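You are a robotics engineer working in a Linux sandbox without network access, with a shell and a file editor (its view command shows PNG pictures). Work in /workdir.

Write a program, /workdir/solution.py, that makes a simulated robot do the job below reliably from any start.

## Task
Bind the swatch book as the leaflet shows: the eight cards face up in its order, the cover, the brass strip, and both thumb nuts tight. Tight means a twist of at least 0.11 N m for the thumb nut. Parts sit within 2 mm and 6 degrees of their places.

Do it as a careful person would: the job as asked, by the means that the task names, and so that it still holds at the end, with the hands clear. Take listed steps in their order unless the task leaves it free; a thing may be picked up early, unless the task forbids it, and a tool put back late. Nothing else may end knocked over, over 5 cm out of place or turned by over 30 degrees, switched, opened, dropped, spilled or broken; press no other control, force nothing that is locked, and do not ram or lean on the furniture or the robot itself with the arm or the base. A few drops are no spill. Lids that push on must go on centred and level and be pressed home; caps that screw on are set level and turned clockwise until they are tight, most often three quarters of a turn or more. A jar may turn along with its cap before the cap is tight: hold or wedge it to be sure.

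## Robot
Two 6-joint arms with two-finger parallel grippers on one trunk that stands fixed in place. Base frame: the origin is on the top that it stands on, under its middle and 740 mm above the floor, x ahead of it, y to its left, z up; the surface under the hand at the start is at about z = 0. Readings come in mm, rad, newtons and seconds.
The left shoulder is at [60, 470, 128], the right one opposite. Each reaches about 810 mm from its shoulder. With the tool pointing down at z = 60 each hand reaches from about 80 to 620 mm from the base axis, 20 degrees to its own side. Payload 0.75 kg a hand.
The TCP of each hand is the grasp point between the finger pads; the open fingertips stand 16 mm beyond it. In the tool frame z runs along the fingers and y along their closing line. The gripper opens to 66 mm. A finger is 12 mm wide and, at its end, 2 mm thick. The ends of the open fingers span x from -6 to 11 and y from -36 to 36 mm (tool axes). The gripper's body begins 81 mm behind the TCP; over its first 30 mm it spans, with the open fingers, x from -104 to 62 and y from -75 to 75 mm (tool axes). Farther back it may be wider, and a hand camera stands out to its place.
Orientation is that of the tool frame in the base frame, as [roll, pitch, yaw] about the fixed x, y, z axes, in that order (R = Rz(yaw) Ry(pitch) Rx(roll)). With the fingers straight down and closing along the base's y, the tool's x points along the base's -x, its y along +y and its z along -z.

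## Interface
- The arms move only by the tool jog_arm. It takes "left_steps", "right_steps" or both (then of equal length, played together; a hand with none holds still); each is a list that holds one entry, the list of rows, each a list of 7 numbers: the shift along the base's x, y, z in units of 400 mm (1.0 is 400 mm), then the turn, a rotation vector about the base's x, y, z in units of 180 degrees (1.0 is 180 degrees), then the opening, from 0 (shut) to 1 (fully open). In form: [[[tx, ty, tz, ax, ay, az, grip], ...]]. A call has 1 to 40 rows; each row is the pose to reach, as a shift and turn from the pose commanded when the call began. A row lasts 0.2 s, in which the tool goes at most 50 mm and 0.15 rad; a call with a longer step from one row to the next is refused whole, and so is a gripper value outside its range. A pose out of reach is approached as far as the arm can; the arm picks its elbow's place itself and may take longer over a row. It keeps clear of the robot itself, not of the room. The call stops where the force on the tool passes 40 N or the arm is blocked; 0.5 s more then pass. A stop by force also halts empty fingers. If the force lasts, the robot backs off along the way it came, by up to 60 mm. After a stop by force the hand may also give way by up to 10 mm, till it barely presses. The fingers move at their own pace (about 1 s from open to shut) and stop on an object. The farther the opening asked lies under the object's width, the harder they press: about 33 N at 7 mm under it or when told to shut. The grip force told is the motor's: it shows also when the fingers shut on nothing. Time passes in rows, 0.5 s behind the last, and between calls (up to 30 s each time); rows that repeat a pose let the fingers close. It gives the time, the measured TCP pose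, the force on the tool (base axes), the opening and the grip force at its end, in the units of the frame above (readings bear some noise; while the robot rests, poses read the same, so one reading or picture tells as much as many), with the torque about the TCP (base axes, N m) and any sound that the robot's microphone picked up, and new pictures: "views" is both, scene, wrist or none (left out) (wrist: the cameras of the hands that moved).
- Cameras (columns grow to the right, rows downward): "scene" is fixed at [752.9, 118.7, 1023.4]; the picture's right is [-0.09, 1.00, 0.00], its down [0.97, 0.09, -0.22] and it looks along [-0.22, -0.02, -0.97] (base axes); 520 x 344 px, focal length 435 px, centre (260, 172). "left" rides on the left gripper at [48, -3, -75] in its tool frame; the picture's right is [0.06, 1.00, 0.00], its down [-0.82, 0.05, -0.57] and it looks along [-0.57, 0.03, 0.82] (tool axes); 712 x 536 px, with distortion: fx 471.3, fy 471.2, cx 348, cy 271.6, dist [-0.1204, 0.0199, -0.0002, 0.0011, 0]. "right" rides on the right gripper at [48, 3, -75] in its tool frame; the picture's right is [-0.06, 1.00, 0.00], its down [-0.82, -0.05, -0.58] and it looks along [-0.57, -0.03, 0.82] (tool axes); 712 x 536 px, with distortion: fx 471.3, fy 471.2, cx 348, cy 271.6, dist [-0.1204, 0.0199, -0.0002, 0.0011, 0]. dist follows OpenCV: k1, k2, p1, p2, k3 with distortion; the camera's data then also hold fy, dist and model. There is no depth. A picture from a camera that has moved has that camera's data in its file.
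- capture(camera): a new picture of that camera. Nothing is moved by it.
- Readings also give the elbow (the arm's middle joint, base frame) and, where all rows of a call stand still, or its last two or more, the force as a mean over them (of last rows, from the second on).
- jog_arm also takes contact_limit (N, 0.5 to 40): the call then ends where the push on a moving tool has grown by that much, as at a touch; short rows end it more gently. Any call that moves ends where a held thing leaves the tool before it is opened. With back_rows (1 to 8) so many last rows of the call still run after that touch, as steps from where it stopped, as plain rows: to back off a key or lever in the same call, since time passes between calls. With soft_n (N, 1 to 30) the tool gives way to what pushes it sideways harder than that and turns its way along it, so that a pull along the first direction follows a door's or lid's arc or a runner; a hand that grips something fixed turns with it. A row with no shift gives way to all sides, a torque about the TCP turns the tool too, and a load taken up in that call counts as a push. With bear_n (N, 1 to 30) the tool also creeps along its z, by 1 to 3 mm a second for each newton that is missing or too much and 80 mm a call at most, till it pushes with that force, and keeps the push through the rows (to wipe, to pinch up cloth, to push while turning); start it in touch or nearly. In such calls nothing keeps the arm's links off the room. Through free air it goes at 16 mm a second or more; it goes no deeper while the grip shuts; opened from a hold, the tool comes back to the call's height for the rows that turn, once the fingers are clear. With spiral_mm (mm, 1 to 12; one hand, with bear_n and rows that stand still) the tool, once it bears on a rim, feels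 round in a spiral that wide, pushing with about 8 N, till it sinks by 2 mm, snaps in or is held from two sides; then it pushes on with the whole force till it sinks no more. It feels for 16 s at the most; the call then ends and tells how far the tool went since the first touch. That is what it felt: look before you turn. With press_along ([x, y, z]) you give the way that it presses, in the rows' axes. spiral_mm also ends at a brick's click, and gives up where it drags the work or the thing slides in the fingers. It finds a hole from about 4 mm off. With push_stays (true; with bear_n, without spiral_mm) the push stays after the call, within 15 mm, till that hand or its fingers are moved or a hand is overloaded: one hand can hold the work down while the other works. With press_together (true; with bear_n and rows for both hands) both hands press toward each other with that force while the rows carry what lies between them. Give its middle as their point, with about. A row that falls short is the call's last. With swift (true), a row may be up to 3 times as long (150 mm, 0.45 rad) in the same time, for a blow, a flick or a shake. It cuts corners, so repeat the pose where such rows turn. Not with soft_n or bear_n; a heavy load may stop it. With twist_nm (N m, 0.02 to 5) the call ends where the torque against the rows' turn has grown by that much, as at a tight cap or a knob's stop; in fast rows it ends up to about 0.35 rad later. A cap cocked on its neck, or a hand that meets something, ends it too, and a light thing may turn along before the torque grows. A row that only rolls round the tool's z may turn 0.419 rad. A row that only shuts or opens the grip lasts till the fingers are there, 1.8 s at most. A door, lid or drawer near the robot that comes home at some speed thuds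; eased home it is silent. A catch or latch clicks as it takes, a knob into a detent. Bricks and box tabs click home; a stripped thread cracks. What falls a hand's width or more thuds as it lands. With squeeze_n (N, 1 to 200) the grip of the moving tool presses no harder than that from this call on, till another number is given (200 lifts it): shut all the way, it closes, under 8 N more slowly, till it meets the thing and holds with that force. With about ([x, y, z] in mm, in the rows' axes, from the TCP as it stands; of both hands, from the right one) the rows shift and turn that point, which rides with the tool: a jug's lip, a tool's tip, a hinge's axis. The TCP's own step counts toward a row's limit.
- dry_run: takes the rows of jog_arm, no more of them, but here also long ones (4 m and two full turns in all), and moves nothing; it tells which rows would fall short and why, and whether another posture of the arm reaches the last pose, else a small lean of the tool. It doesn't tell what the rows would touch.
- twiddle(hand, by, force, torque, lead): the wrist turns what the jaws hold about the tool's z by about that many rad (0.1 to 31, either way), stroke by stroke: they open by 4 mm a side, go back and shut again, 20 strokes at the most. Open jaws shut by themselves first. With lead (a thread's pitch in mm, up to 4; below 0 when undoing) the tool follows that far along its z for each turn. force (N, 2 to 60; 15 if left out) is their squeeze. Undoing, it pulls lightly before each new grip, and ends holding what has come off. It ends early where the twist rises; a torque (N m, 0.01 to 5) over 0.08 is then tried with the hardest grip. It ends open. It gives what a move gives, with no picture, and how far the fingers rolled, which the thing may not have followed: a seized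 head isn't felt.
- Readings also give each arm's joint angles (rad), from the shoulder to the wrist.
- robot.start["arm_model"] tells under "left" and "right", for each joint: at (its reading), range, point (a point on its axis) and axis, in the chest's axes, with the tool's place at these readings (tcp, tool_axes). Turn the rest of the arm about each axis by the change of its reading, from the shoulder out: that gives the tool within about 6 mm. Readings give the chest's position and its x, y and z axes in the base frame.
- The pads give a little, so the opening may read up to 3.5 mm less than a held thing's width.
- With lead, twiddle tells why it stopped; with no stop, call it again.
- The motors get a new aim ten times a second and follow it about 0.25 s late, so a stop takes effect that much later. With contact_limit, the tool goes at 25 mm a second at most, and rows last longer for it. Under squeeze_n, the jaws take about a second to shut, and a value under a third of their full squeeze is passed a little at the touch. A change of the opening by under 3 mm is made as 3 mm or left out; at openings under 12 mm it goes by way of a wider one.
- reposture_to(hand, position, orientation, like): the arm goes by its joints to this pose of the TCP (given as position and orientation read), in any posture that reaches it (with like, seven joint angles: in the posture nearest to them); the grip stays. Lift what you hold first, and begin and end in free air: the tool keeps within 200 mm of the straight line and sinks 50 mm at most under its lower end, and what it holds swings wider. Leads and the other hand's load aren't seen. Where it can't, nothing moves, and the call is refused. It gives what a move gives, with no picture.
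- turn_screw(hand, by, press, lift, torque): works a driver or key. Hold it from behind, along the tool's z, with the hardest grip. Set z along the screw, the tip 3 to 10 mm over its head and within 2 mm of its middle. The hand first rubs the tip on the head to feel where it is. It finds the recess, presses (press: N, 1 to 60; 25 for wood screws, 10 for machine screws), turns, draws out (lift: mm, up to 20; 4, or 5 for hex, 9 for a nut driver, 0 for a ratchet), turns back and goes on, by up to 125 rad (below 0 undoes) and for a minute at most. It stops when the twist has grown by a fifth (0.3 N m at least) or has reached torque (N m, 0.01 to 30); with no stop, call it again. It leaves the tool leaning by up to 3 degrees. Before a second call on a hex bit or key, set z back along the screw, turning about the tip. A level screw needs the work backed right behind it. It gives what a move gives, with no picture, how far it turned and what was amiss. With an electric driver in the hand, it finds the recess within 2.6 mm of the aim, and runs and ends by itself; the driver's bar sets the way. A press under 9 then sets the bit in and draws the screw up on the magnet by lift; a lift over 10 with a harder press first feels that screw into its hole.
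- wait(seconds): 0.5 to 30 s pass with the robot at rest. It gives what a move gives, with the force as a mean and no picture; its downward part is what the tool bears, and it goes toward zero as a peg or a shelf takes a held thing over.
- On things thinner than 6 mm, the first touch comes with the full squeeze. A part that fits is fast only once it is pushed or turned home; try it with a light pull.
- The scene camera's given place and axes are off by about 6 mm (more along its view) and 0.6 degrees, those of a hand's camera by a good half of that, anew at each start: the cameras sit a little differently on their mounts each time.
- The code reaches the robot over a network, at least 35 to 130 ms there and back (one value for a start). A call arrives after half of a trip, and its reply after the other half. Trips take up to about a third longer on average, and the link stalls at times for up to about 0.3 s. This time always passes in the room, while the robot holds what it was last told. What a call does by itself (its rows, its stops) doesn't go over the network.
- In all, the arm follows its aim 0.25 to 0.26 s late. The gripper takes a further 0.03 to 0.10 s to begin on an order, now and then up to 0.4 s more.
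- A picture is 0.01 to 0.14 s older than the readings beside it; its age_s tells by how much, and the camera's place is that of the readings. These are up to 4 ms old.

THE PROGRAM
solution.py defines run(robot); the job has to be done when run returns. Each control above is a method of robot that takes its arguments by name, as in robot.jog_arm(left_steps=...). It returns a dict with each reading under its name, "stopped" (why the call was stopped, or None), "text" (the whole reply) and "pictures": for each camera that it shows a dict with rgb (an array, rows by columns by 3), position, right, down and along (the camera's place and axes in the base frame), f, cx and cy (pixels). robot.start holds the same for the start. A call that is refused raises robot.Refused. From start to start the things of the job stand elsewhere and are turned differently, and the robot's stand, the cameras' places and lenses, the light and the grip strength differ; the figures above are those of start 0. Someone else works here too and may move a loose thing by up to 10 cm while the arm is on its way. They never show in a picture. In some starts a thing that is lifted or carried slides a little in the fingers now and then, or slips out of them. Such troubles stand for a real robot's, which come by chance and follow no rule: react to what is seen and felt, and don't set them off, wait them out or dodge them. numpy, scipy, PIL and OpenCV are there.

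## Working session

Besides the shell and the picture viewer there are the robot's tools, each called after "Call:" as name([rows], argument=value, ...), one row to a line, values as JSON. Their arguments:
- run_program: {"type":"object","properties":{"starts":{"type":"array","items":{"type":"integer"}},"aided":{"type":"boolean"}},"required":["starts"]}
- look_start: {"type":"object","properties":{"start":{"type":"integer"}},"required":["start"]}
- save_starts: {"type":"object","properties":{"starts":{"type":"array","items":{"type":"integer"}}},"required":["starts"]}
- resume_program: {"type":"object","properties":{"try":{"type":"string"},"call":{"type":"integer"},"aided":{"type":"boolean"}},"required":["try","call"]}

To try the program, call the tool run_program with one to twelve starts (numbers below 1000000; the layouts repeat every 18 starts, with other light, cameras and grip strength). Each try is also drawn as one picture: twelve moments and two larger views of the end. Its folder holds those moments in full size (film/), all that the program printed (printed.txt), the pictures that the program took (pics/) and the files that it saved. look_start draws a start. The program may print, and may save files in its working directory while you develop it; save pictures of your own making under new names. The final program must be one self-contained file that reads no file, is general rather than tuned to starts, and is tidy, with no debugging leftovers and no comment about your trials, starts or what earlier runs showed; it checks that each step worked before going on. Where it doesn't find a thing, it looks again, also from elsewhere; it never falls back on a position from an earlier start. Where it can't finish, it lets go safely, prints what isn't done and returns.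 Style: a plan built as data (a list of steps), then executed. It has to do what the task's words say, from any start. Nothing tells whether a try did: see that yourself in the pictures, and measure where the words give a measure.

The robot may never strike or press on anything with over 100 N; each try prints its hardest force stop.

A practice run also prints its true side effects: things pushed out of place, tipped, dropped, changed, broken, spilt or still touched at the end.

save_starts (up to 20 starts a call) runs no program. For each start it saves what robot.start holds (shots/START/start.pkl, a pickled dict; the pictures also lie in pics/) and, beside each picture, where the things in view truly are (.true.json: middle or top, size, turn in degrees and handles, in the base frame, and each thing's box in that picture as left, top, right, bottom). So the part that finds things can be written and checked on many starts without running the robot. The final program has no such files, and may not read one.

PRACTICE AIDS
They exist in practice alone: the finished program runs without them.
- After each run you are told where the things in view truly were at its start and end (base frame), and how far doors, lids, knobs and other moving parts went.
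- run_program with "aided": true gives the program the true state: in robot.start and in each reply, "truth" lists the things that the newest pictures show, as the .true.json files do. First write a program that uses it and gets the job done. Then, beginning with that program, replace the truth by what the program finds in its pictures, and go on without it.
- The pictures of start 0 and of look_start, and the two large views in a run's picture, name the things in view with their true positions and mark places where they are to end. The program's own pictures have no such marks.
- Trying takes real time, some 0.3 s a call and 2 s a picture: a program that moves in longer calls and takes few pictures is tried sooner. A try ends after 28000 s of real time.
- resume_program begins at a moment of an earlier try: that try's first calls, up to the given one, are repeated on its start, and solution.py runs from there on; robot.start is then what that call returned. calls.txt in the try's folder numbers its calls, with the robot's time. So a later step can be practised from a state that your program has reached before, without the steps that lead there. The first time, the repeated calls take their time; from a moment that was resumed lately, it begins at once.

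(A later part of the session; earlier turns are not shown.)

```bash
cd /workdir/dev; cat p1_math.py p4_kin.py p5_arm.py
```

```text
import itertools
import math
from dataclasses import dataclass, field

import cv2
import numpy as np
from numpy.linalg import inv as inverse
from scipy.optimize import linprog
from scipy.spatial.transform import Rotation


# ---------------------------------------------------------------------------
# Rigid transforms (4 x 4, millimetres)
# ---------------------------------------------------------------------------

def frame(rotation=None, origin=(0, 0, 0)):
    pose = np.eye(4)
    if rotation is not None:
        pose[:3, :3] = rotation
    pose[:3, 3] = origin
    return pose


def framed(axes, origin):
    """The pose with these three axes, squared up."""
    return frame(Rotation.from_matrix(np.array(axes, float).T).as_matrix(), origin)


def shift(x=0.0, y=0.0, z=0.0):
    return frame(origin=(x, y, z))


def turn(axis, degrees):
    return frame(Rotation.from_euler(axis, degrees, degrees=True).as_matrix())


def twist(step):
    """The pose made of a rotation vector and a shift."""
    return frame(Rotation.from_rotvec(step[:3]).as_matrix(), step[3:])


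def untwist(pose):
    return np.concatenate([Rotation.from_matrix(pose[:3, :3]).as_rotvec(), pose[:3, 3]])


def carry(pose, points):
    return np.asarray(points, float) @ pose[:3, :3].T + pose[:3, 3]


def gap(pose, goal):
    """Turn and shift from pose to goal, in the axes that both are given in."""
    spin = Rotation.from_matrix(goal[:3, :3] @ pose[:3, :3].T).as_rotvec()
    return np.concatenate([spin, goal[:3, 3] - pose[:3, 3]])


def displaced(pose, step):
    return frame(Rotation.from_rotvec(step[:3]).as_matrix() @ pose[:3, :3], pose[:3, 3] + step[3:])


def heading(pose):
    return math.degrees(math.atan2(pose[1, 0], pose[0, 0]))


def tilt(pose):
    """Degrees by which the z axis is off the vertical, be it up or down."""
    return math.degrees(math.acos(min(abs(pose[2, 2]), 1.0)))


def toppled(pose):
    """Degrees by which the z axis is off straight up."""
    return tilt(pose) if pose[2, 2] > 0 else 180 - tilt(pose)


def alike(pose, other, degrees, millimetres):
    apart = gap(pose, other)
    return norm(apart[:3]) < math.radians(degrees) and norm(apart[3:]) < millimetres


def raised(pose, by):
    return shift(z=by) @ pose


def spread(degrees, millimetres):
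    """Standard deviations of a pose: three angles, then three lengths."""
    return np.concatenate([np.radians(np.broadcast_to(degrees, 3)), np.broadcast_to(millimetres, 3)])


def ramp(value, low, high):
    return np.clip((value - low) / (high - low), 0.0, 1.0)


def norm(vector):
    return float(np.linalg.norm(vector))


def grid(half_x, half_y, step, z=0.0):
    """Points of a level plane, rows along x and columns along y, symmetric about the origin."""
    x, y = np.meshgrid(*(step * np.arange(-(half // step), half // step + 1) for half in (half_x, half_y)), indexing="ij")
    return np.stack([x, y, np.full(x.shape, z)], -1).astype(float)


def within(points, half, margin=0.0):
    return np.all(np.abs(points[..., :2]) < np.add(half[:2], margin), -1)


def covered(points, boxes, margin):
    return np.any([within(carry(inverse(pose), points), half, margin) for pose, half in boxes], 0)


def heights(points, boxes):
    """How high the tops of the boxes reach at the places of these points."""
    tops = np.zeros(len(points))
    for pose, half in boxes:
        top = pose @ shift(z=half[2])
        z = top[2, 3] - (points[:, :2] - top[:2, 3]) @ top[:2, 2] / max(top[2, 2], 0.3)
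        over = within(carry(inverse(top), np.column_stack([points[:, :2], z])), half)
        tops = np.where(over, np.maximum(tops, z), tops)
    return tops


def least_gap(balls, boxes):
    """The room between balls (x, y, z, radius) and boxes (pose of the middle, half sizes); below 0 they overlap."""
    backs, halves = inverse(np.array([pose for pose, _ in boxes])), np.array([half for _, half in boxes])
    beyond = np.abs(balls[:, :3] @ backs[:, :3, :3].transpose(0, 2, 1) + backs[:, None, :3, 3]) - halves[:, None]
    distance = np.linalg.norm(beyond.clip(min=0), axis=2) + beyond.max(2).clip(max=0)
    return float(np.min(distance - balls[:, 3]))


# ---------------------------------------------------------------------------
# Arms
# ---------------------------------------------------------------------------

JOINTS = [0, 1, 3, 4, 5, 6]
DOWN = turn("y", 180)


class Chain:
    """The kinematics of one arm, in the base frame."""

    def __init__(self, model, chest):
        self.home = np.array(model["at"], float)[JOINTS]
        self.limits = np.array(model["range"], float)[JOINTS]
        self.points = carry(chest, np.array(model["point"], float)[JOINTS])
        axes = np.array(model["axis"], float)[JOINTS] @ chest[:3, :3].T
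        self.axes = axes / np.linalg.norm(axes, axis=1, keepdims=True)
        self.tool = chest @ framed(model["tool_axes"], model["tcp"])
        self.wrist = carry(inverse(self.tool), self.points[4])
        self.length = norm(self.points[2] - self.points[1]) + norm(self.points[4] - self.points[2])

    def links(self, joints):
        """The tool's pose, and each joint's axis and point."""
        pose, axes, points = np.eye(4), [], []
        spins = Rotation.from_rotvec(self.axes * (joints - self.home)[:, None]).as_matrix()
        for axis, point, spin in zip(self.axes, self.points, spins):
            axes.append(pose[:3, :3] @ axis)
            points.append(carry(pose, point))
            pose = pose @ frame(spin, point - spin @ point)
        return pose @ self.tool, np.array(axes), np.array(points)

    def forward(self, joints):
        return self.links(joints)[0]

    def jacobian(self, joints):
        pose, axes, points = self.links(joints)
        return pose, np.vstack([axes.T, np.cross(axes, pose[:3, 3] - points).T])

    def rough(self, goal):
        """A posture with the elbow up and the hand down that faces the goal."""
        joints = np.array([0.0, 0.3, 1.0, 0.0, 1.7, 0.0])
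        _, axes, points = self.links(joints)
        now, wanted = points[4] - points[1], carry(goal, (0, 0, -200)) - points[1]
        joints[0] = np.angle(complex(*wanted[:2]) / complex(*now[:2])) * np.sign(axes[0][2])
        pose, axes, _ = self.links(joints)
        joints[5] = np.angle(complex(*goal[:2, 1]) / complex(*pose[:2, 1])) * np.sign(axes[5][2])
        return joints

    def solve(self, goal, near):
        """Joint angles for a pose, starting from the given ones; None where it is out of reach."""
        joints, scale = np.array(near, float), np.array([200.0] * 3 + [1.0] * 3)
        for _ in range(60):
            pose, jacobian = self.jacobian(joints)
            miss, jacobian = gap(pose, goal) * scale, jacobian * scale[:, None]
            if norm(miss) < 0.005:
                return joints
            step = np.linalg.solve(jacobian.T @ jacobian + np.eye(6) * min(norm(miss), 20.0) ** 2, jacobian.T @ miss)
            joints = np.clip(joints + step * min(1.0, 0.4 / max(norm(step), 1e-9)), *self.limits.T)
        return None


class Setback(Exception):
    """A step did not work; it may be tried again."""


class Arm:
    """One arm in the board's frame. It learns from its camera by how much its readings are off."""

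    # Doubts about where the arm stands, about the zeros of its joints, and about where its fingers sit.
    PRIOR = np.concatenate([spread(1.0, 10), np.radians([2, 3, 3, 4, 4, 4]), spread(0.5, 1.0)])
    SLACK = np.array([4.5, 11.0, 6.0, 3.0, 2.0, 3.0]) * 1e-3

    def __init__(self, robot, hand):
        start = robot.start
        self.robot, self.hand, self.board = robot, hand, np.eye(4)
        chest = framed(start["chest axes"], start["chest position"])
        self.chain = Chain(start["arm_model"][hand], chest)
        self.errors, self.covariance, self.sightings = np.zeros(18), np.diag(self.PRIOR ** 2), []
        self.opening, self.lag = FULL_OPENING, np.zeros(6)
        self.held, self.grip = None, None       # a part, and its pose in the hand
        self.note(start)
        self.aim = self.chain.forward(self.joints)      # the commanded pose; the hand hangs somewhat under it
        fingers = fit_edges(View(start["pictures"][hand]), finger_edges(self.width), inverse(MOUNTS[hand]), np.eye(4),
                            spread(0.35, 4), reach=60)
        self.mount = inverse(fingers.pose)

    def note(self, reply):
        spin = Rotation.from_euler("xyz", reply[f"{self.hand}_orientation"]).as_matrix()
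        coarse = np.array(reply[f"{self.hand}_joint angles"], float)[JOINTS]
        fine = self.chain.solve(frame(spin, reply[f"{self.hand}_position"]), coarse)
        self.joints = fine if fine is not None and norm(fine - coarse) < 0.03 else coarse
        self.width = float(reply[f"{self.hand}_width"])
        return reply

    # Where the hand truly is

    def place_board(self, board):
        moved = inverse(board) @ self.board
        if norm(untwist(moved) / spread(0.4, 1.5)) > 1:
            self.board = board
            self.sightings = [(joints, moved @ seen, noise) for joints, seen, noise in self.sightings]

    @property
    def stand(self):
        shoulder = shift(*self.chain.points[1])
        return inverse(self.board) @ shoulder @ twist(self.errors[:6]) @ inverse(shoulder)

    @property
    def pose(self):
        return self.pose_at(self.joints)

    def pose_at(self, joints):
        return self.stand @ self.chain.forward(joints + self.errors[6:12]) @ twist(self.errors[12:])

    def joints_for(self, pose, near=None):
        goal = inverse(self.stand) @ pose @ inverse(twist(self.errors[12:]))
        near = self.chain.rough(goal) if near is None else near + self.errors[6:12]
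        joints = self.chain.solve(goal, near)
        return None if joints is None else joints - self.errors[6:12]

    @property
    def shoulder(self):
        return carry(self.stand, self.chain.points[1])

    def stretch(self, poses):
        """The share of its full length that the arm needs for these poses."""
        wrists = poses[..., :3, :3] @ self.chain.wrist + poses[..., :3, 3]
        return np.linalg.norm(wrists - self.shoulder, axis=-1) / self.chain.length

    def link_balls(self, joints):
        """Balls that cover the arm. The upper arm runs to a corner behind the elbow."""
        _, axes, points = self.chain.links(joints + self.errors[6:12])
        corner = points[2] + 0.2 * np.cross(points[2] - points[1], axes[1])
        links = [np.linspace((*points[1], 20), (*corner, 20), 16), np.linspace((*points[2], 45), (*points[4], 45), 9)]
        return balls_at(self.stand, np.vstack(links))

    def slopes(self, joints):
        """How each of the errors moves the hand, in its own frame."""
        pose, jacobian = self.chain.jacobian(joints + self.errors[6:12])
        standing = np.eye(6)
        standing[3:, :3] = np.cross(np.eye(3), pose[:3, 3] - self.chain.points[1]).T
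        return np.hstack([np.kron(np.eye(2), pose[:3, :3].T) @ np.hstack([standing, jacobian]), np.eye(6)])

    def doubt(self):
        slopes = self.slopes(self.joints)
        return np.sqrt(np.diag(slopes @ self.covariance @ slopes.T))

    def learn(self, pose=None, covariance=None):
        """Fits the errors to the sightings of the hand; those from postures like the present one count most."""
        if pose is not None:
            self.sightings.append((self.joints, pose, covariance))
        nearest = sorted(((norm((joints - self.joints) * (1, 1, 1, 0.5, 0.5, 0.25)), joints, seen, noise)
                          for joints, seen, noise in self.sightings), key=lambda sighting: sighting[0])[:30]
        for _ in range(6):
            information, pull = np.diag(self.PRIOR ** -2), -self.errors / self.PRIOR ** 2
            for apart, joints, seen, noise in nearest:
                weight = inverse(noise + np.diag(spread(0.08 + 0.5 * apart, 0.2 + 3 * apart) ** 2))
                miss, slopes = untwist(inverse(self.pose_at(joints)) @ seen), self.slopes(joints)
                weight = weight / (1 + miss @ weight @ miss / 12)
                information, pull = information + slopes.T @ weight @ slopes, pull + slopes.T @ weight @ miss
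            self.covariance = inverse(information)
            step = self.covariance @ pull
            self.errors = self.errors + step
            if norm(step / self.PRIOR) < 0.01:
                break

    def view(self):
        view = View(self.robot.capture(camera=self.hand)["pictures"][self.hand])
        view.blocked = finger_mask(view, self.mount, self.width)
        view.pose = self.pose @ self.mount
        return view

    # Motion

    def jog(self, steps, **options):
        rows = [[*map(float, step[3:] / 400), *map(float, step[:3] / math.pi), self.opening / FULL_OPENING] for step in steps]
        reply = self.note(self.robot.jog_arm(**{f"{self.hand}_steps": [rows]}, **options))
        if reply["stopped"]:
            self.aim, self.lag = self.chain.forward(self.joints), np.zeros(6)
            raise Setback(f"the {self.hand} arm was stopped: {reply['stopped']}")
        self.aim = displaced(self.aim, steps[-1])
        return reply

    def settle(self):
        """Makes sure that the commanded pose is the one on record. For free air only."""
        self.note(self.robot.reposture_to(hand=self.hand, position=self.aim[:3, 3].tolist(),
                                          orientation=Rotation.from_matrix(self.aim[:3, :3]).as_euler("xyz").tolist(),
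                                          like=np.insert(self.joints, 2, 0.0).tolist()))

    def roll(self, angle, correction, torque=0.3, pace=0.38):
        """Turns the last joint, clockwise as the hand looks. Tells whether it met that torque and stopped.

        The shaking frees the other joints of their friction, so they follow the correction of the pose closely.
        """
        start, before = displaced(self.aim, np.kron(np.eye(2), self.stand[:3, :3].T) @ correction), self.pose
        angles = np.linspace(0, angle, 1 + math.ceil(abs(angle) / pace))
        self.lag = np.zeros(6)
        try:
            self.jog([gap(self.aim, start @ turn("z", math.degrees(angle))) for angle in angles], twist_nm=torque)
        except Setback as stop:
            if "torque" not in str(stop):
                raise
            self.jog([gap(self.aim, start @ turn("z", heading(inverse(before) @ self.pose)))])
            return True
        return False

    def follow(self, postures, pace):
        """Moves through the postures at about pace mm a row. A joint that turns round first takes up its slack."""
        lag, last = self.lag, self.joints
        aims = [last + lag]
        for joints in postures:
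            lead = np.clip(3 * (joints - last) + lag, -self.SLACK, self.SLACK) - lag
            lead = np.where(lead * (joints - last) > 0, lead, 0.0)
            if norm(lead) > 3e-3:
                aims.append(last + lag + lead)
            lag = lag + lead
            span = np.abs(joints - last) @ (600, 600, 450, 250, 250, 250)
            aims += list(np.linspace(last, joints, 1 + max(1, math.ceil(span / pace)))[1:] + lag)
            last = joints
        commanded = self.chain.solve(self.aim, aims[0])
        sag = np.zeros(6) if commanded is None else commanded - aims[0]
        poses = [self.chain.forward(aim + sag) for aim in aims]
        for first in range(0, len(poses) - 1, 16):
            self.jog([gap(poses[first], pose) for pose in poses[first + 1:first + 17]])
        self.lag = lag

    def line(self, goal, pace=6.0):
        """Moves the hand straight to a pose."""
        start, postures = self.pose, [self.joints]
        whole = gap(start, goal)
        count = max(1, math.ceil(norm(whole[3:]) / 25), math.ceil(norm(whole[:3]) / 0.2))
        for share in np.arange(1, count + 1) / count:
            postures.append(self.reach(displaced(start, whole * share), postures[-1]))
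        self.follow(postures[1:], pace)

    def reach(self, pose, near=None):
        joints = self.joints_for(pose, near)
        if joints is None:
            raise Setback(f"the {self.hand} arm cannot reach that far")
        return joints

    def above(self, joints, rise):
        """A posture with the hand that much higher, drawn in so that the arm stretches no farther."""
        pose = self.pose_at(joints)
        out = carry(pose, self.chain.wrist) - self.shoulder
        inward = out[:2] * max(0.0, rise * (out[2] + rise / 2)) / max(out[:2] @ out[:2], 400.0 ** 2)
        higher = self.joints_for(shift(*-inward, rise) @ pose, joints)
        return joints if higher is None else higher

    def carriage(self):
        """How the three big joints shift the wrist: as the readings count it, and truly."""
        ways = []
        for joints in (self.joints, self.joints + self.errors[6:12]):
            _, axes, points = self.chain.links(joints)
            ways.append(np.cross(axes[:3], points[4] - points[:3]).T)
        return ways[0], self.stand[:3, :3] @ ways[1]

    def nudge(self, by):
        """Shifts the hand a little without turning a big joint round, which its slack would swallow."""
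        read, true = self.carriage()
        turns = np.linalg.solve(true, by)
        turns = np.where(turns * self.lag[:3] < 0, 0.0, turns)
        step, count = np.r_[0, 0, 0, read @ turns], math.ceil(norm(by) / 1.5 + 0.01)
        self.jog([step * (row + 1) / count for row in range(count)])

    def come_down(self, goal, within):
        """Comes to a pose from above and aslant, so that each big joint arrives from one side only."""
        joints = self.reach(goal, self.joints)
        sinking = np.sign(self.reach(shift(z=-5) @ goal, joints) - joints)
        sinking[0] = 1.0 if joints[0] > self.joints[0] else -1.0
        _, axes, points = self.chain.links(joints + self.errors[6:12])
        ways = self.stand[:3, :3] @ np.cross(axes[:3], points[4] - points[:3]).T
        lead_in = -ways @ (sinking[:3] * (0.006, 0.010, 0.012))
        self.line(shift(*2.2 * lead_in) @ goal)
        self.line(shift(*lead_in) @ goal, 3.0)
        self.lag[:3] = sinking[:3] * self.SLACK[:3]
        for _ in range(7):
            miss = goal[:3, 3] - self.pose[:3, 3]
            if norm(miss * (1, 1, 0.4)) < within or miss[2] > 1.5:
                break
            self.nudge(0.6 * miss)

    def sink(self, goal, insist=6.0):
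        """Lowers the hand to a pose in short steps that correct its course. Gives by how much it is held up.

        It gives up where its command lies that far under it.
        """
        ordered = self.pose[2, 3]
        while True:
            miss = goal[:3, 3] - self.pose[:3, 3]
            drop = min(-miss[2], 5.0, ordered - max(goal[2, 3] - 4, self.pose[2, 3] - insist - 2))
            if drop < 0.7:
                return -miss[2]
            self.nudge((0.6 * miss[0], 0.6 * miss[1], -drop))
            ordered -= drop

    def rise(self, by, straight=22.0):
        """Lifts the hand straight out from between things, and then on."""
        top = raised(self.pose, min(by, straight))
        if self.joints_for(top, self.joints) is not None:
            self.line(top)
            by -= straight
        if by > 0:
            self.follow([self.above(self.joints, by)], 15.0)

    def holds(self, part):
        return 0.8 * part.size[1] - 1 < self.width < part.size[1] + 2

    def set_opening(self, opening, **options):
        self.opening = float(opening)
        return self.jog([np.zeros(6)] * 3, **options)
```

```bash
cd /workdir/dev; cat p7_bench.py
```

```text
# ---------------------------------------------------------------------------
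# The bench: what is known of the work place, and moving about in it
# ---------------------------------------------------------------------------

LOOKOUTS = [(-70, 200, 200), (-30, 150, 130), (0, 230, 170), (-60, 120, 220), (-60, 20, 190), (30, 90, 150), (-110, 300, 190)]
STEEP = 12.0    # degrees from which a plate counts as leaning


def opening_for(part):
    return min(FULL_OPENING, part.size[1] + 14)


class Bench:
    def __init__(self, robot):
        self.robot = robot
        self.edges, self.fixtures = board_model()
        self.back, self.plates = plate("back"), {name: plate(name) for name in LEAFLET_ORDER}
        self.nuts = [thumb_nut("first thumb nut"), thumb_nut("second thumb nut")]
        self.parts = [self.back, *self.plates.values(), *self.nuts]
        self.back.pose, self.back.seat, self.leaflet = JIG, np.eye(4), []
        self.arms = [Arm(robot, hand) for hand in ("left", "right")]
        self.place_board(View(robot.start["pictures"]["scene"]))

    @property
    def stack_height(self):
        return sum(part.size[2] for part in self.plates.values() if part.seat is not None)

    @property
    def posts(self):
        return [(self.back.pose @ shift(x, HOLE_Y, POST_HEIGHT / 2), (2.5, 2.5, POST_HEIGHT / 2)) for x in (-HOLE_X, HOLE_X)]

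    def lying(self, but=None):
        away = [but] + [arm.held for arm in self.arms]
        return [part for part in self.parts if part.pose is not None and part not in away]

    def ground(self, but=None):
        """The boxes on which a part may lie flat."""
        table, board = (shift(z=-50), (1000, 1000, 50)), (shift(z=MAT_Z / 2), (*BOARD_HALF, MAT_Z / 2))
        return [table, board] + self.fixtures + [part.box() for part in self.lying(but)]

    def obstacles(self, but=None):
        return self.ground(but) + self.posts + self.leaflet

    def screens(self, arm, but=None):
        """The boxes that may hide things from a hand's camera."""
        held = [arm.held.box(arm.pose @ arm.grip)] if arm.held not in (None, but) else []
        return self.fixtures + held + [part.box() for part in self.lying(but)]

    def holes(self, part, pose):
        """For a part at this pose: how far each of its holes is beside a post, and how high it is over the back."""
        holes = [(0, 0)] if part.is_nut else [(x, 0 if part.name == "strip" else HOLE_Y) for x in (-HOLE_X, HOLE_X)]
        holes = carry(inverse(self.back.pose) @ pose, [(x, y, -part.size[2]) for x, y in holes])
        return np.hypot(np.abs(holes[:, 0]) - HOLE_X, holes[:, 1] - HOLE_Y), holes[:, 2]

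    def threaded(self, part, pose):
        """For each hole of a part at this pose, whether a post goes through it."""
        beside, height = self.holes(part, pose)
        return (beside < 4) & (height < POST_HEIGHT - 3)

    # Finding

    def place_board(self, view):
        """Takes the places of the board and the leaflet from a scene picture. Tells whether it shows the board."""
        board = find_board(view)
        if board is not None:
            foot = find_leaflet(view)
            if foot is not None:
                self.leaflet = [(foot @ shift(-LEAFLET_SIZE[0] / 2, 0, -2), (*np.divide(LEAFLET_SIZE, 2), 6))]
            for arm in self.arms:
                arm.place_board(board)
        return board is not None

    def lay(self, view, part, place):
        """Notes a part as lying where the camera's line of sight through a place meets what is there."""
        eye, boxes = view.pose[:3, 3], self.ground(part) + self.posts
        for _ in range(2):
            pose = part.resting(place, boxes)
            place = shift(*(eye - place[:3, 3]) * (pose[2, 3] - 4 * part.is_nut - place[2, 3]) / (eye[2] - place[2, 3])) @ place
        part.pose = part.resting(place, boxes)

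    def spot(self, view, wanted):
        """Looks for loose parts anywhere in a picture. Only the part whose turn it is may have fallen on the book."""
        loose, book = [part for part in self.parts if part.seat is None], [part for part in self.parts if part.seat is not None]
        block_out(view, self.leaflet + [part.box() for part in book if part.colour == BRASS])
        for part in (part for part in loose if not part.is_nut):
            place = find_plate(view, part) if part in wanted else None
            if place is not None:
                self.lay(view, part, place)
            block_out(view, [other.box() for other in book + [part] if other.pose is not None] + self.posts)
        places = find_nuts(view)
        for nut in sorted((part for part in loose if part.is_nut), key=lambda nut: nut.pose is None):
            near = [index for index, place in enumerate(places) if nut.pose is not None and norm((place - nut.pose)[:2, 3]) < 15]
            if near:
                places.pop(near[0])
            elif places and nut in wanted:
                self.lay(view, nut, places.pop(0))

    def survey(self):
        """Finds all loose parts with the scene camera."""
        for arm in self.arms:
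            self.park(arm)
        view = View(self.robot.capture(camera="scene")["pictures"]["scene"])
        if not self.place_board(view):
            raise Setback("the scene camera does not show the board")
        self.spot(view, self.parts)

    def lookouts(self, arm):
        """Pictures of the board by a hand's camera, from one place after another."""
        side = np.sign(arm.shoulder[1])
        for x, y, z in LOOKOUTS:
            pose = shift(x, side * y, z) @ turn("z", -side * 30) @ DOWN
            if arm.joints_for(pose) is not None:
                self.travel(arm, pose)
                yield self.look(arm)

    def get_bearings(self, arm):
        if not any(len(arm.sightings) >= 3 for _ in self.lookouts(arm)):
            raise Setback(f"the {arm.hand} camera does not make out the board")

    def clues(self, part):
        """Pauses whenever it has a place for a part: where it was, then by the scene camera, then by those of the hands."""
        if part.pose is not None:
            yield
        part.pose = None
        self.survey()
        if part.pose is not None:
            yield
        for view in itertools.chain(*map(self.lookouts, self.arms)):
            part.pose = None
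            self.spot(view, [part])
            if part.pose is not None:
                yield

    # Looking closely

    def register(self, arm, view, edges, least, reach, slack=0.0):
        """Learns from these edges in a hand's picture where that hand truly is. Tells whether they were there."""
        tool = inverse(arm.mount)
        fit = fit_edges(view, edges, inverse(view.pose), tool, np.hypot(1.3 * arm.doubt(), least), self.screens(arm), reach)
        if fit.share < 0.4 or fit.found < 10:
            return False
        arm.learn(inverse(fit.pose) @ tool, fit.covariance + np.diag(spread(0.3 * slack, slack) ** 2))
        view.pose = arm.pose @ arm.mount
        return True

    def look(self, arm):
        """A picture of a hand's camera, placed by the board in it; if need be by the loose parts first."""
        arm.learn()
        view = arm.view()
        if max(arm.doubt()[:3]) > 0.025 or not self.register(arm, view, self.edges, spread(0.4, 1.2), 24):
            landmarks = sum((part.edges.at(part.pose) for part in self.lying()), self.edges)
            if self.register(arm, view, landmarks, spread(1.5, 5), 80, slack=2.0):
                self.register(arm, view, self.edges, spread(0.2, 0.6), 12)
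        return view

    def match(self, arm, view, part, guess, sigma, reach, edges=None):
        """Fits a part to the picture near a guess. The fit's pose is on the board."""
        boxes = [(inverse(guess) @ pose, half) for pose, half in self.screens(arm, part)]
        seen = inverse(view.pose) @ guess
        fit = fit_edges(view, part.edges if edges is None else edges, seen, seen, sigma, boxes, reach)
        fit.pose = twist(untwist(view.pose @ fit.pose))
        return fit

    def ways_to_lie(self, part):
        """Guesses at a lying part's pose, each with its spread; first the pose on record."""
        if part.is_nut:
            yield part.pose, spread(0.5, (4, 4, 0.15)) if toppled(part.pose) < 6 else spread((4, 4, 0.1), 2)
            middle = (part.pose @ NUT_MIDDLE)[:3, 3]
            levels = heights(grid(12, 12, 6).reshape(-1, 3) + middle, self.ground(part))
            for (by, count), level in itertools.product(((0, 1), (21, 6), (43, 10), (90, 12), (180, 1)), {min(levels), max(levels)}):
                for toward in np.arange(count) * 360 / count:
                    yield part.tipped((*middle[:2], level), toward, by), spread((8, 8, 0.1), 4.5) if by else spread(0.5, (6, 6, 3))
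        else:
            yield part.pose, spread((1.5, 1.5, 2.5), (4, 4, 1.5))
            starts = part.pose, part.resting(part.pose, self.ground(part))
            for (roll, pitch, rise), start in itertools.product(
                    ((0, 0, 0), (20, 0, 5), (-20, 0, 5), (0, 14, 10), (0, -14, 10), (0, 0, 18), (38, 0, 12), (-38, 0, 12)), starts):
                yield raised(start, rise) @ turn("x", roll) @ turn("y", pitch), spread((8, 6, 6), (7, 7, 7))

    def locate(self, arm, part):
        """Looks where a lying part is exactly. Tells whether it is about where it was seen."""
        view, fits = self.look(arm), []
        for guess, sigma in self.ways_to_lie(part):
            for reach in (80 if fits else 50, 8):
                edges = nut_outline((inverse(guess) @ view.pose)[:3, 3]) if part.is_nut else None
                fit = self.match(arm, view, part, guess, sigma, reach, edges)
                guess = fit.pose
                if not fits:
                    break
            fit.merit += 3 * (not fits or toppled(fit.pose) < 3)
            if part.is_nut:
                afloat = least_gap(as_balls(carry(fit.pose, part.underside())), self.ground(part) + self.posts)
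                fit.merit -= max(0.0, abs(afloat) - 3)
                if not shows_brass(view, (fit.pose @ NUT_MIDDLE)[:3, 3]):
                    fit.share, fit.merit = 0.0, -math.inf
            fits.append(fit)
            if fit.good and fit.share > 0.88 and (len(fits) == 1 or not part.is_nut):
                break
        best = max(fits, key=lambda fit: fit.merit)
        if best.good and part.is_nut:
            tipping = Rotation.align_vectors([best.pose[:3, 2]], [part.pose[:3, 2]])[0].as_matrix()
            part.pose = frame(tipping @ part.pose[:3, :3], best.pose[:3, 3])
        elif best.good:
            part.pose = best.pose
        return best.good

    def check_grip(self, arm):
        """Looks how the part sits in the fingers, unless its face is turned away."""
        view, part = self.look(arm), arm.held
        if toppled(inverse(arm.grip) @ arm.mount @ DOWN) > 60 and part.is_nut:
            return
        near = spread(1, (2, 2, 0.3)) if part.is_nut else spread((3, 5, 2), 2)
        for sigma, reach in ((near, 40), (spread((4, 15, 3), (8, 2, 5)), 100), (spread((15, 15, 3), (8, 2, 8)), 100)):
            fit = self.match(arm, view, part, arm.pose @ arm.grip, sigma, reach)
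            if fit.good:
                arm.grip = inverse(arm.pose) @ fit.pose
                return
        raise Setback(f"the {part.name} is not in the fingers as it should be")

    def sight_nut(self, arm, nut):
        """Looks where a nut on its post is at the height on record; on brass only its hole shows well. Gives the eye."""
        view = self.look(arm)
        seen = inverse(view.pose) @ nut.pose
        fit = fit_edges(view, nut_hole(STEP), seen, seen, spread(0.05, (2.5, 2.5, 0.05)), reach=36)
        if fit.found < 7:
            raise Setback(f"the {nut.name} is not on its post")
        nut.pose = frame(self.back.pose[:3, :3], (view.pose @ fit.pose)[:3, 3])
        return view.pose[:3, 3]

    def locate_posts(self, view, above):
        """The back has some play in its jig."""
        seen = inverse(view.pose) @ self.back.pose
        edges = post_edges(inverse(seen)[:3, 3], above)
        fit = fit_edges(view, edges, seen, seen, spread((0.01, 0.01, 0.4), (0.6, 0.6, 0.01)), reach=12)
        if fit.share > 0.5:
            self.back.pose = twist(untwist(view.pose @ fit.pose))

    # Moving

    def room(self, arm, joints, balls, obstacles):
        return least_gap(np.vstack([balls_at(arm.pose_at(joints), balls), arm.link_balls(joints)]), obstacles)

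    def travel(self, arm, goal):
        """Takes a hand to a pose, by a way that is high enough to clear everything."""
        for other in self.arms:
            if other is not arm:
                self.park(other)
        self.swing(arm, arm.reach(goal))

    def swing(self, arm, end):
        balls, obstacles = hand_balls(arm.width), self.obstacles()
        if arm.held:
            balls = np.vstack([balls, as_balls(carry(arm.grip, arm.held.underside()), 4)])
        wanted = min(14.0, *(self.room(arm, joints, balls, obstacles) - 1 for joints in (arm.joints, end)))
        best = (-np.inf, None)
        for first, last in sorted(itertools.product((0, 30, 60, 110), repeat=2), key=sum):
            way = [arm.joints, arm.above(arm.joints, first), arm.above(end, last), end]
            room = min(self.room(arm, joints, balls, obstacles) for start, stop in zip(way, way[1:])
                       for joints in np.linspace(start, stop, 2 + int(norm(stop - start) / 0.06)))
            best = max(best, (room, way), key=lambda entry: entry[0])
            if room > wanted:
                break
        arm.follow(best[1][1:], 34.0)

    def hover(self, part, pose, height):
        """A pose of the hand raised by a height, or by more till its fingers have room to be off course."""
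        obstacles, balls = self.obstacles(part), finger_balls(0, opening_for(part))
        while height < 50 and least_gap(balls_at(raised(pose, height), balls), obstacles) < 6:
            height += 4
        return raised(pose, height)

    def lift(self, arm):
        """Lifts the held part away from what it leans on, and off the posts if it is on them or beside them."""
        part, pose = arm.held, arm.pose @ arm.grip
        if not part.is_nut and tilt(pose) > STEEP and not self.threaded(part, pose).any():
            arm.line(shift(*10 * pose[:3, 2]) @ arm.pose)
        near = covered(np.array([post[:3, 3] for post, _ in self.posts]), [part.box(pose)], 12).any()
        rise = max(22.0, near * (self.back.pose[2, 3] + POST_HEIGHT + 8 - carry(pose, part.underside())[:, 2].min()))
        arm.rise(rise, rise)

    def park(self, arm):
        """Puts a hand straight ahead of its shoulder, out of the other's way and out of the scene camera's sight of the board."""
        pose = shift(*arm.shoulder + (330, 0, 50)) @ DOWN
        if norm((arm.pose - pose)[:3, 3]) > 50:
            self.swing(arm, arm.reach(pose))
            arm.settle()
```

```bash
cd /workdir/dev; cat p8_route.py pa_plan.py
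```

```text
# ---------------------------------------------------------------------------
# Choosing the hand, the grip and, where one grip cannot do it, a place to rest a part on the way
# ---------------------------------------------------------------------------

TO_SEAT, RELAY, PUSH, PRESS = range(4)


@dataclass
class Leg:
    """One move of a part."""
    cost: float
    arm: Arm
    grasp: np.ndarray       # the hand's pose in the part's frame
    to: np.ndarray          # the part's pose at the end
    kind: int = TO_SEAT


RELAY_COST = 4.0
NUT_RELEASES = [(0, 0.0), (18, 1.5), (43, 6.0), (90, 18.0)]     # tilts at which a nut may be set down, with their costs
STROKE, CLEAR_OF_NUT = 3.0, 36.0


def plate_grasps(part, leans=range(-35, 36, 5), offsets=(0, 12, 24, 42)):
    """Grips across a plate, with their costs. The fingertips reach below it, or stand on what it lies on."""
    heavy = 1.0 if part.name in CARD_COLOURS else 2.0
    offsets = sorted({side * offset for offset in offsets for side in (-1, 1)})
    for flip, lean, offset, (dip, cost) in itertools.product((0, 180), leans, offsets, ((4.0, 0.0), (0.0, 3.0))):
        hand = turn("z", flip) @ DOWN @ turn("y", lean)
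        tips = carry(hand, TIP_CORNERS)
        depth = part.size[2] + dip * (1 + abs(lean) / 100) + tips[:, 2].min()
        yield cost * (1 + abs(lean) / 10) + heavy * (offset / 30) ** 2, shift(offset - tips[:, 0].mean(), 0, -depth) @ hand


def makeshift_grasps(part):
    """Grips for a plate that is hemmed in or leans: nearer its end, off centre, or more upright than it is."""
    low = -np.sign(part.pose[2, 1])
    edge = shift(0, low * part.size[1] / 2, -part.size[2])
    rolls = [roll for roll in (0, 15, 30) if roll < tilt(part.pose) + 6]
    for (cost, grasp), aside, roll in itertools.product(plate_grasps(part, range(-30, 31, 15), (0, 20, 42, 54)), (0, -3.5, 3.5), rolls):
        narrower = low * part.size[1] / 2 * (1 - math.cos(math.radians(roll)))
        yield cost + 2 + abs(aside) / 2 + roll / 10, edge @ turn("x", low * roll) @ inverse(edge) @ shift(y=aside + narrower) @ grasp


def nut_grasps(leans):
    """Grips across a nut's head, with their costs. Without a lean the hand's axis is the nut's."""
    for yaw, lean, (depth, cost) in itertools.product(range(0, 360, 15), leans, ((5.2, 0.0), (2.5, 3.0))):
        hand = turn("z", yaw) @ DOWN @ turn("y", lean)
        yield cost + min((lean / 60) ** 2, 2), NUT_MIDDLE @ hand @ shift(-min(abs(lean) / 20, 2.6), 0, depth - TIP_CORNERS[0, 2])


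def touches(part, point):
    """Poses of the shut hand, in a part's frame, that have its tip at a point of the board."""
    for yaw, lean in itertools.product(range(0, 360, 30), range(-30, 31, 15)):
        hand = turn("z", yaw) @ DOWN @ turn("y", lean)
        tips = carry(hand, TIP_CORNERS)
        yield 0.0, inverse(part.pose) @ shift(*np.subtract(point, (*tips[:, :2].mean(0), tips[:, 2].min()))) @ hand


def strain(arm, poses, rise):
    """What speaks against poses of the hand: a lean, a slanting view, an arm near its full stretch."""
    stretch = arm.stretch(raised(poses, rise))
    lean, slant = (np.degrees(np.arccos(np.clip(-each[..., 2, 2], -1, 1))) for each in (poses, poses @ arm.mount))
    cost = (lean / 25) ** 2 + (np.maximum(slant - 36, 0) / 20) ** 2 + 3 * ramp(stretch, 0.94, 0.982) ** 2
    return np.where((stretch > 0.982) | (lean > 53), np.inf, cost)


def crowding(arm, pose, balls, obstacles, give):
    """What speaks against a pose of the hand for lack of room, if it may be held up by so much."""
    room = least_gap(balls_at(raised(pose, give), balls), obstacles)
    joints = arm.joints_for(pose) if room > 0.3 else None
    if joints is None or abs(joints[5]) > 2.9:
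        return math.inf
    elbow_room = least_gap(arm.link_balls(joints), obstacles)
    return (max(3.3 - room, 0.0) / 1.5) ** 2 + (max(20 - elbow_room, 0.0) / 7) ** 2 + (joints[5] / 4) ** 2


def best_leg(bench, part, start, ends, grasps, kind=TO_SEAT, rise=35.0, limit=40.0):
    """The cheapest way to take a part from a pose to any of the ends with one grip, or None.

    Ends and grips come with their costs; poses of the hand that have failed cost more.
    """
    obstacles = bench.obstacles(part)
    balls = hand_balls(part.size[1], opening_for(part)) if kind in (TO_SEAT, RELAY) else hand_balls(0)
    give = {TO_SEAT: 9.0, RELAY: 9.0 if part.is_nut else 30.0}.get(kind, 3.3)
    (costs, grasps), (extras, ends) = (map(np.array, zip(*entries)) for entries in (grasps, ends))
    for missed in part.missed:
        costs = costs + 8 * np.exp(-np.sum(((start @ grasps - missed) * (2, 2, 2, 0.05)) ** 2, (1, 2)))
    totals = np.array([costs + strain(arm, start @ grasps, 45) + extras[:, None] + strain(arm, ends[:, None] @ grasps, rise)
                       for arm in bench.arms])
    best, at_start = None, {}
    for side, end, grasp in zip(*np.unravel_index(np.argsort(totals, axis=None), totals.shape)):
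        arm, cost = bench.arms[side], totals[side, end, grasp]
        if cost >= limit:
            break
        if (side, grasp) not in at_start:
            at_start[side, grasp] = crowding(arm, start @ grasps[grasp], balls, obstacles, 3.3)
        cost += at_start[side, grasp]
        if cost < limit:
            cost += crowding(arm, ends[end] @ grasps[grasp], balls, obstacles, give)
        if cost < limit:
            best, limit = Leg(cost, arm, grasps[grasp], ends[end], kind), cost
    return best


def free_places(bench, part):
    """Where a part can be put down for a while, each place with its poses and their costs, the best pose first."""
    others = [other.box() for other in bench.lying(part)]
    if not part.is_nut:
        return [[(0.0, rest @ shift(z=part.size[2]) @ turn("z", yaw))] for rest in CARD_RESTS for yaw in (0, 180)
                if not covered(carry(rest, grid(66, 33, 11)), others, 4).any()]
    points, spots = grid(100, 140, 10, MAT_Z).reshape(-1, 3), []
    for point in sorted(points[~covered(points, bench.fixtures + others, 28)], key=lambda point: norm(point[:2] - JIG[:2, 3])):
        if len(spots) < 3 and all(norm(point - spot) > 70 for spot in spots):
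            spots.append(point)
    over = toppled(part.pose)
    spins = range(0, 360, 45) if over > 165 else [math.degrees(math.atan2(part.pose[2, 1], -part.pose[2, 0])) * (over > 6)]
    releases = [(by, cost) for by, cost in NUT_RELEASES if over - 105 < by < over + 10]
    return [[(cost, part.tipped(spot, toward, by) @ turn("z", spin)) for by, cost in releases
             for toward in range(0, 360, 30) for spin in spins] for spot in spots]


def best_carry(bench, part, seat):
    """The next carry that brings a part to its seat on the back, or None. One that leans is first laid level."""
    turns = range(0, 360, 15) if part.is_nut else (0, 180) if part.name == "strip" else (0,)
    seats = [(0.0, bench.back.pose @ seat @ turn("z", yaw)) for yaw in turns]
    final = list(nut_grasps([0]) if part.is_nut else plate_grasps(part))
    rise = POST_HEIGHT + part.size[2] + 24 - seat[2, 3]
    leaning = toppled(part.pose) > (6 if part.is_nut else STEEP)
    direct = None if leaning else best_leg(bench, part, part.pose, seats, final, TO_SEAT, rise)
    limit, relays = direct.cost if direct else 70.0, []
    for ends in free_places(bench, part):
        onward = best_leg(bench, part, ends[0][1], seats, final, TO_SEAT, rise, limit - RELAY_COST)
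        rest = RELAY_COST + (onward.cost if onward else 2 * RELAY_COST if leaning and part.is_nut else 50.0)
        relays += [(cost + rest, end) for cost, end in ends if cost + rest < limit]
    if not relays:
        return direct
    reach = 50 + 10 * round(toppled(part.pose) / 10)
    grasps = list(nut_grasps(range(-reach, reach + 1, 10))) if part.is_nut else final + list(makeshift_grasps(part))
    return best_leg(bench, part, part.pose, relays, grasps, RELAY, limit=limit) or direct


def best_push(bench, part, seat):
    """The way to push a plate along itself, with the shut fingers, to where there is room for a grip, or None."""
    boxes, start, best = bench.ground(part) + bench.posts, part.pose, None
    underside = as_balls(carry(start, part.underside(4.0)))
    sunk = min(least_gap(underside, boxes), 0.0)
    for end, swerve, length in itertools.product((-1, 1), (0, -15, 15), (30, 50)):
        way = turn("z", heading(start) + swerve + 90 * (1 + end))
        steps = [shift(*carry(way, (distance, 0, 0))) for distance in np.linspace(0, length, 10)]
        tip = carry(start, (end * (part.size[0] / 2 + 10), 0, 0))
        lane = np.vstack([carry(step, tip + grid(6, 6, 3).reshape(-1, 3)) for step in steps])
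        dip = min(12.0, tip[2] - heights(lane, boxes).max() - 2.5)
        if dip > 1.5 and min(least_gap(balls_at(step, underside), boxes) for step in steps) > sunk - 2:
            part.pose = steps[-2] @ start
            onward, part.pose = best_carry(bench, part, seat), start
            cost = (onward.cost if onward else 70.0) + abs(swerve) / 5 + length / 30
            best = best_leg(bench, part, start, [(cost, steps[-1] @ start)], list(touches(part, tip - (0, 0, dip))), PUSH,
                            limit=best.cost if best else 100.0) or best
    return best


def best_press(bench, part, seat):
    """The way to press a plate that hangs on the posts down to its seat, or None."""
    top = POST_HEIGHT + 4
    tip = carry(bench.back.pose, (0, HOLE_Y + 1, top))
    return best_leg(bench, part, part.pose, [(0.0, raised(part.pose, seat[2, 3] - top))], list(touches(part, tip)), PRESS)


def next_leg(bench, part, seat):
    """A carry; for a plate that is hemmed in or keeps eluding the fingers a push; for one that is on the posts a press."""
    if part.is_nut:
        return best_carry(bench, part, seat)
    if bench.threaded(part, part.pose).all():
        return best_press(bench, part, seat)
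    leg = best_push(bench, part, seat) if len(part.missed) % 4 == 3 else None
    return leg or best_carry(bench, part, seat) or best_push(bench, part, seat)


def watcher(bench, part, pose):
    """A hand whose camera looks at this pose of a part from near by."""
    for arm in bench.arms:
        if norm((arm.pose - pose)[:3, 3]) < 100:
            return arm
    leg = best_leg(bench, part, raised(pose, 60), [(0.0, raised(pose, 60))], list(plate_grasps(bench.back)), rise=0)
    if leg is None:
        raise Setback(f"no hand can get a look at the {part.name}")
    bench.travel(leg.arm, leg.to @ leg.grasp)
    return leg.arm


def round_nut(bench, nut, yaw):
    """The hand's pose for turning a nut that is on its post."""
    return frame(bench.back.pose[:3, :3], nut.pose[:3, 3]) @ shift(z=8) @ turn("z", yaw) @ DOWN


def best_stroke(bench, nut):
    """The hand that has most room to turn a nut on its post, and the yaw from which its strokes start."""
    obstacles, balls, options = bench.obstacles(nut), hand_balls(CLEAR_OF_NUT), []
    for arm, yaw in itertools.product(bench.arms, range(0, 360, 20)):
        poses = [round_nut(bench, nut, yaw - angle) for angle in np.linspace(0, math.degrees(STROKE), 9)]
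        postures = [arm.joints_for(pose) for pose in poses] if arm.stretch(poses[0]) < 0.98 else [None]
        if all(joints is not None for joints in postures):
            rolls = np.array(postures)[:, 5]
            if np.ptp(rolls) < STROKE + 0.2 and np.abs(rolls).max() < 2.85:
                room = min(bench.room(arm, joints, balls[balls[:, 2] < -30], obstacles) for joints in postures)
                options.append((float(strain(arm, poses[0], 30)) + max(0.0, 15 - room) / 3 + abs(rolls.mean()) / 10, arm, yaw))
    if not options:
        raise Setback(f"no hand can turn the {nut.name}")
    return min(options, key=lambda option: option[0])[1:]


# ---------------------------------------------------------------------------
# The job
# ---------------------------------------------------------------------------

def get_ready(bench):
    bench.survey()
    for arm in bench.arms:
        bench.get_bearings(arm)


def is_ready(bench):
    return all(len(arm.sightings) >= 3 for arm in bench.arms)


def stand_clear(bench):
    """Empties the hands and takes them out of the way."""
    for arm in bench.arms:
        if arm.held:
            arm.set_opening(0)
            if arm.holds(arm.held):
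                put_aside(bench, arm)
            else:
                arm.held.pose, arm.held = None, None
        if arm.pose[2, 3] < 120:
            arm.set_opening(min(FULL_OPENING, max(arm.opening, arm.width + 12)))
            arm.rise(60)
    for arm in bench.arms:
        bench.park(arm)


def is_clear(bench):
    return all(arm.held is None and arm.pose[2, 3] > 120 for arm in bench.arms)


@dataclass
class Step:
    what: str
    action: object
    check: object
    arguments: tuple = ()
    tries: int = 8
    vital: bool = True      # the steps after it build on it


PLAN = [Step("find the kit", get_ready, is_ready),
        *(Step(f"put the {name} on the posts", stack, is_stacked, (name,)) for name in LEAFLET_ORDER),
        *(Step(f"set thumb nut {index + 1} on its post", start_nut, is_on_post, (index,)) for index in (0, 1)),
        *(Step(f"tighten thumb nut {index + 1}", tighten, is_tight, (index,), tries=5, vital=False) for index in (0, 1))]
FINISH = Step("take the hands clear", stand_clear, is_clear, tries=3)


def carry_out(bench, step):
    """Does a step and checks it. After trouble it clears the hands, looks anew, and goes on from what it finds."""
    for attempt in range(step.tries):
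        try:
            if attempt:
                stand_clear(bench)
                bench.survey()
                if step.check(bench, *step.arguments):
                    return True
            step.action(bench, *step.arguments)
            if step.check(bench, *step.arguments):
                return True
            print(f"Trouble with '{step.what}': it does not pass its check")
        except (Setback, bench.robot.Refused, ValueError) as trouble:
            print(f"Trouble with '{step.what}': {trouble}")
    return False


def run(robot):
    bench, undone = Bench(robot), []
    for index, step in enumerate(PLAN):
        if not carry_out(bench, step):
            undone += PLAN[index:] if step.vital else [step]
            if step.vital:
                break
    if not carry_out(bench, FINISH):
        undone.append(FINISH)
    print("Not done: " + "; ".join(step.what for step in undone) if undone else "The swatch book is bound.")
```

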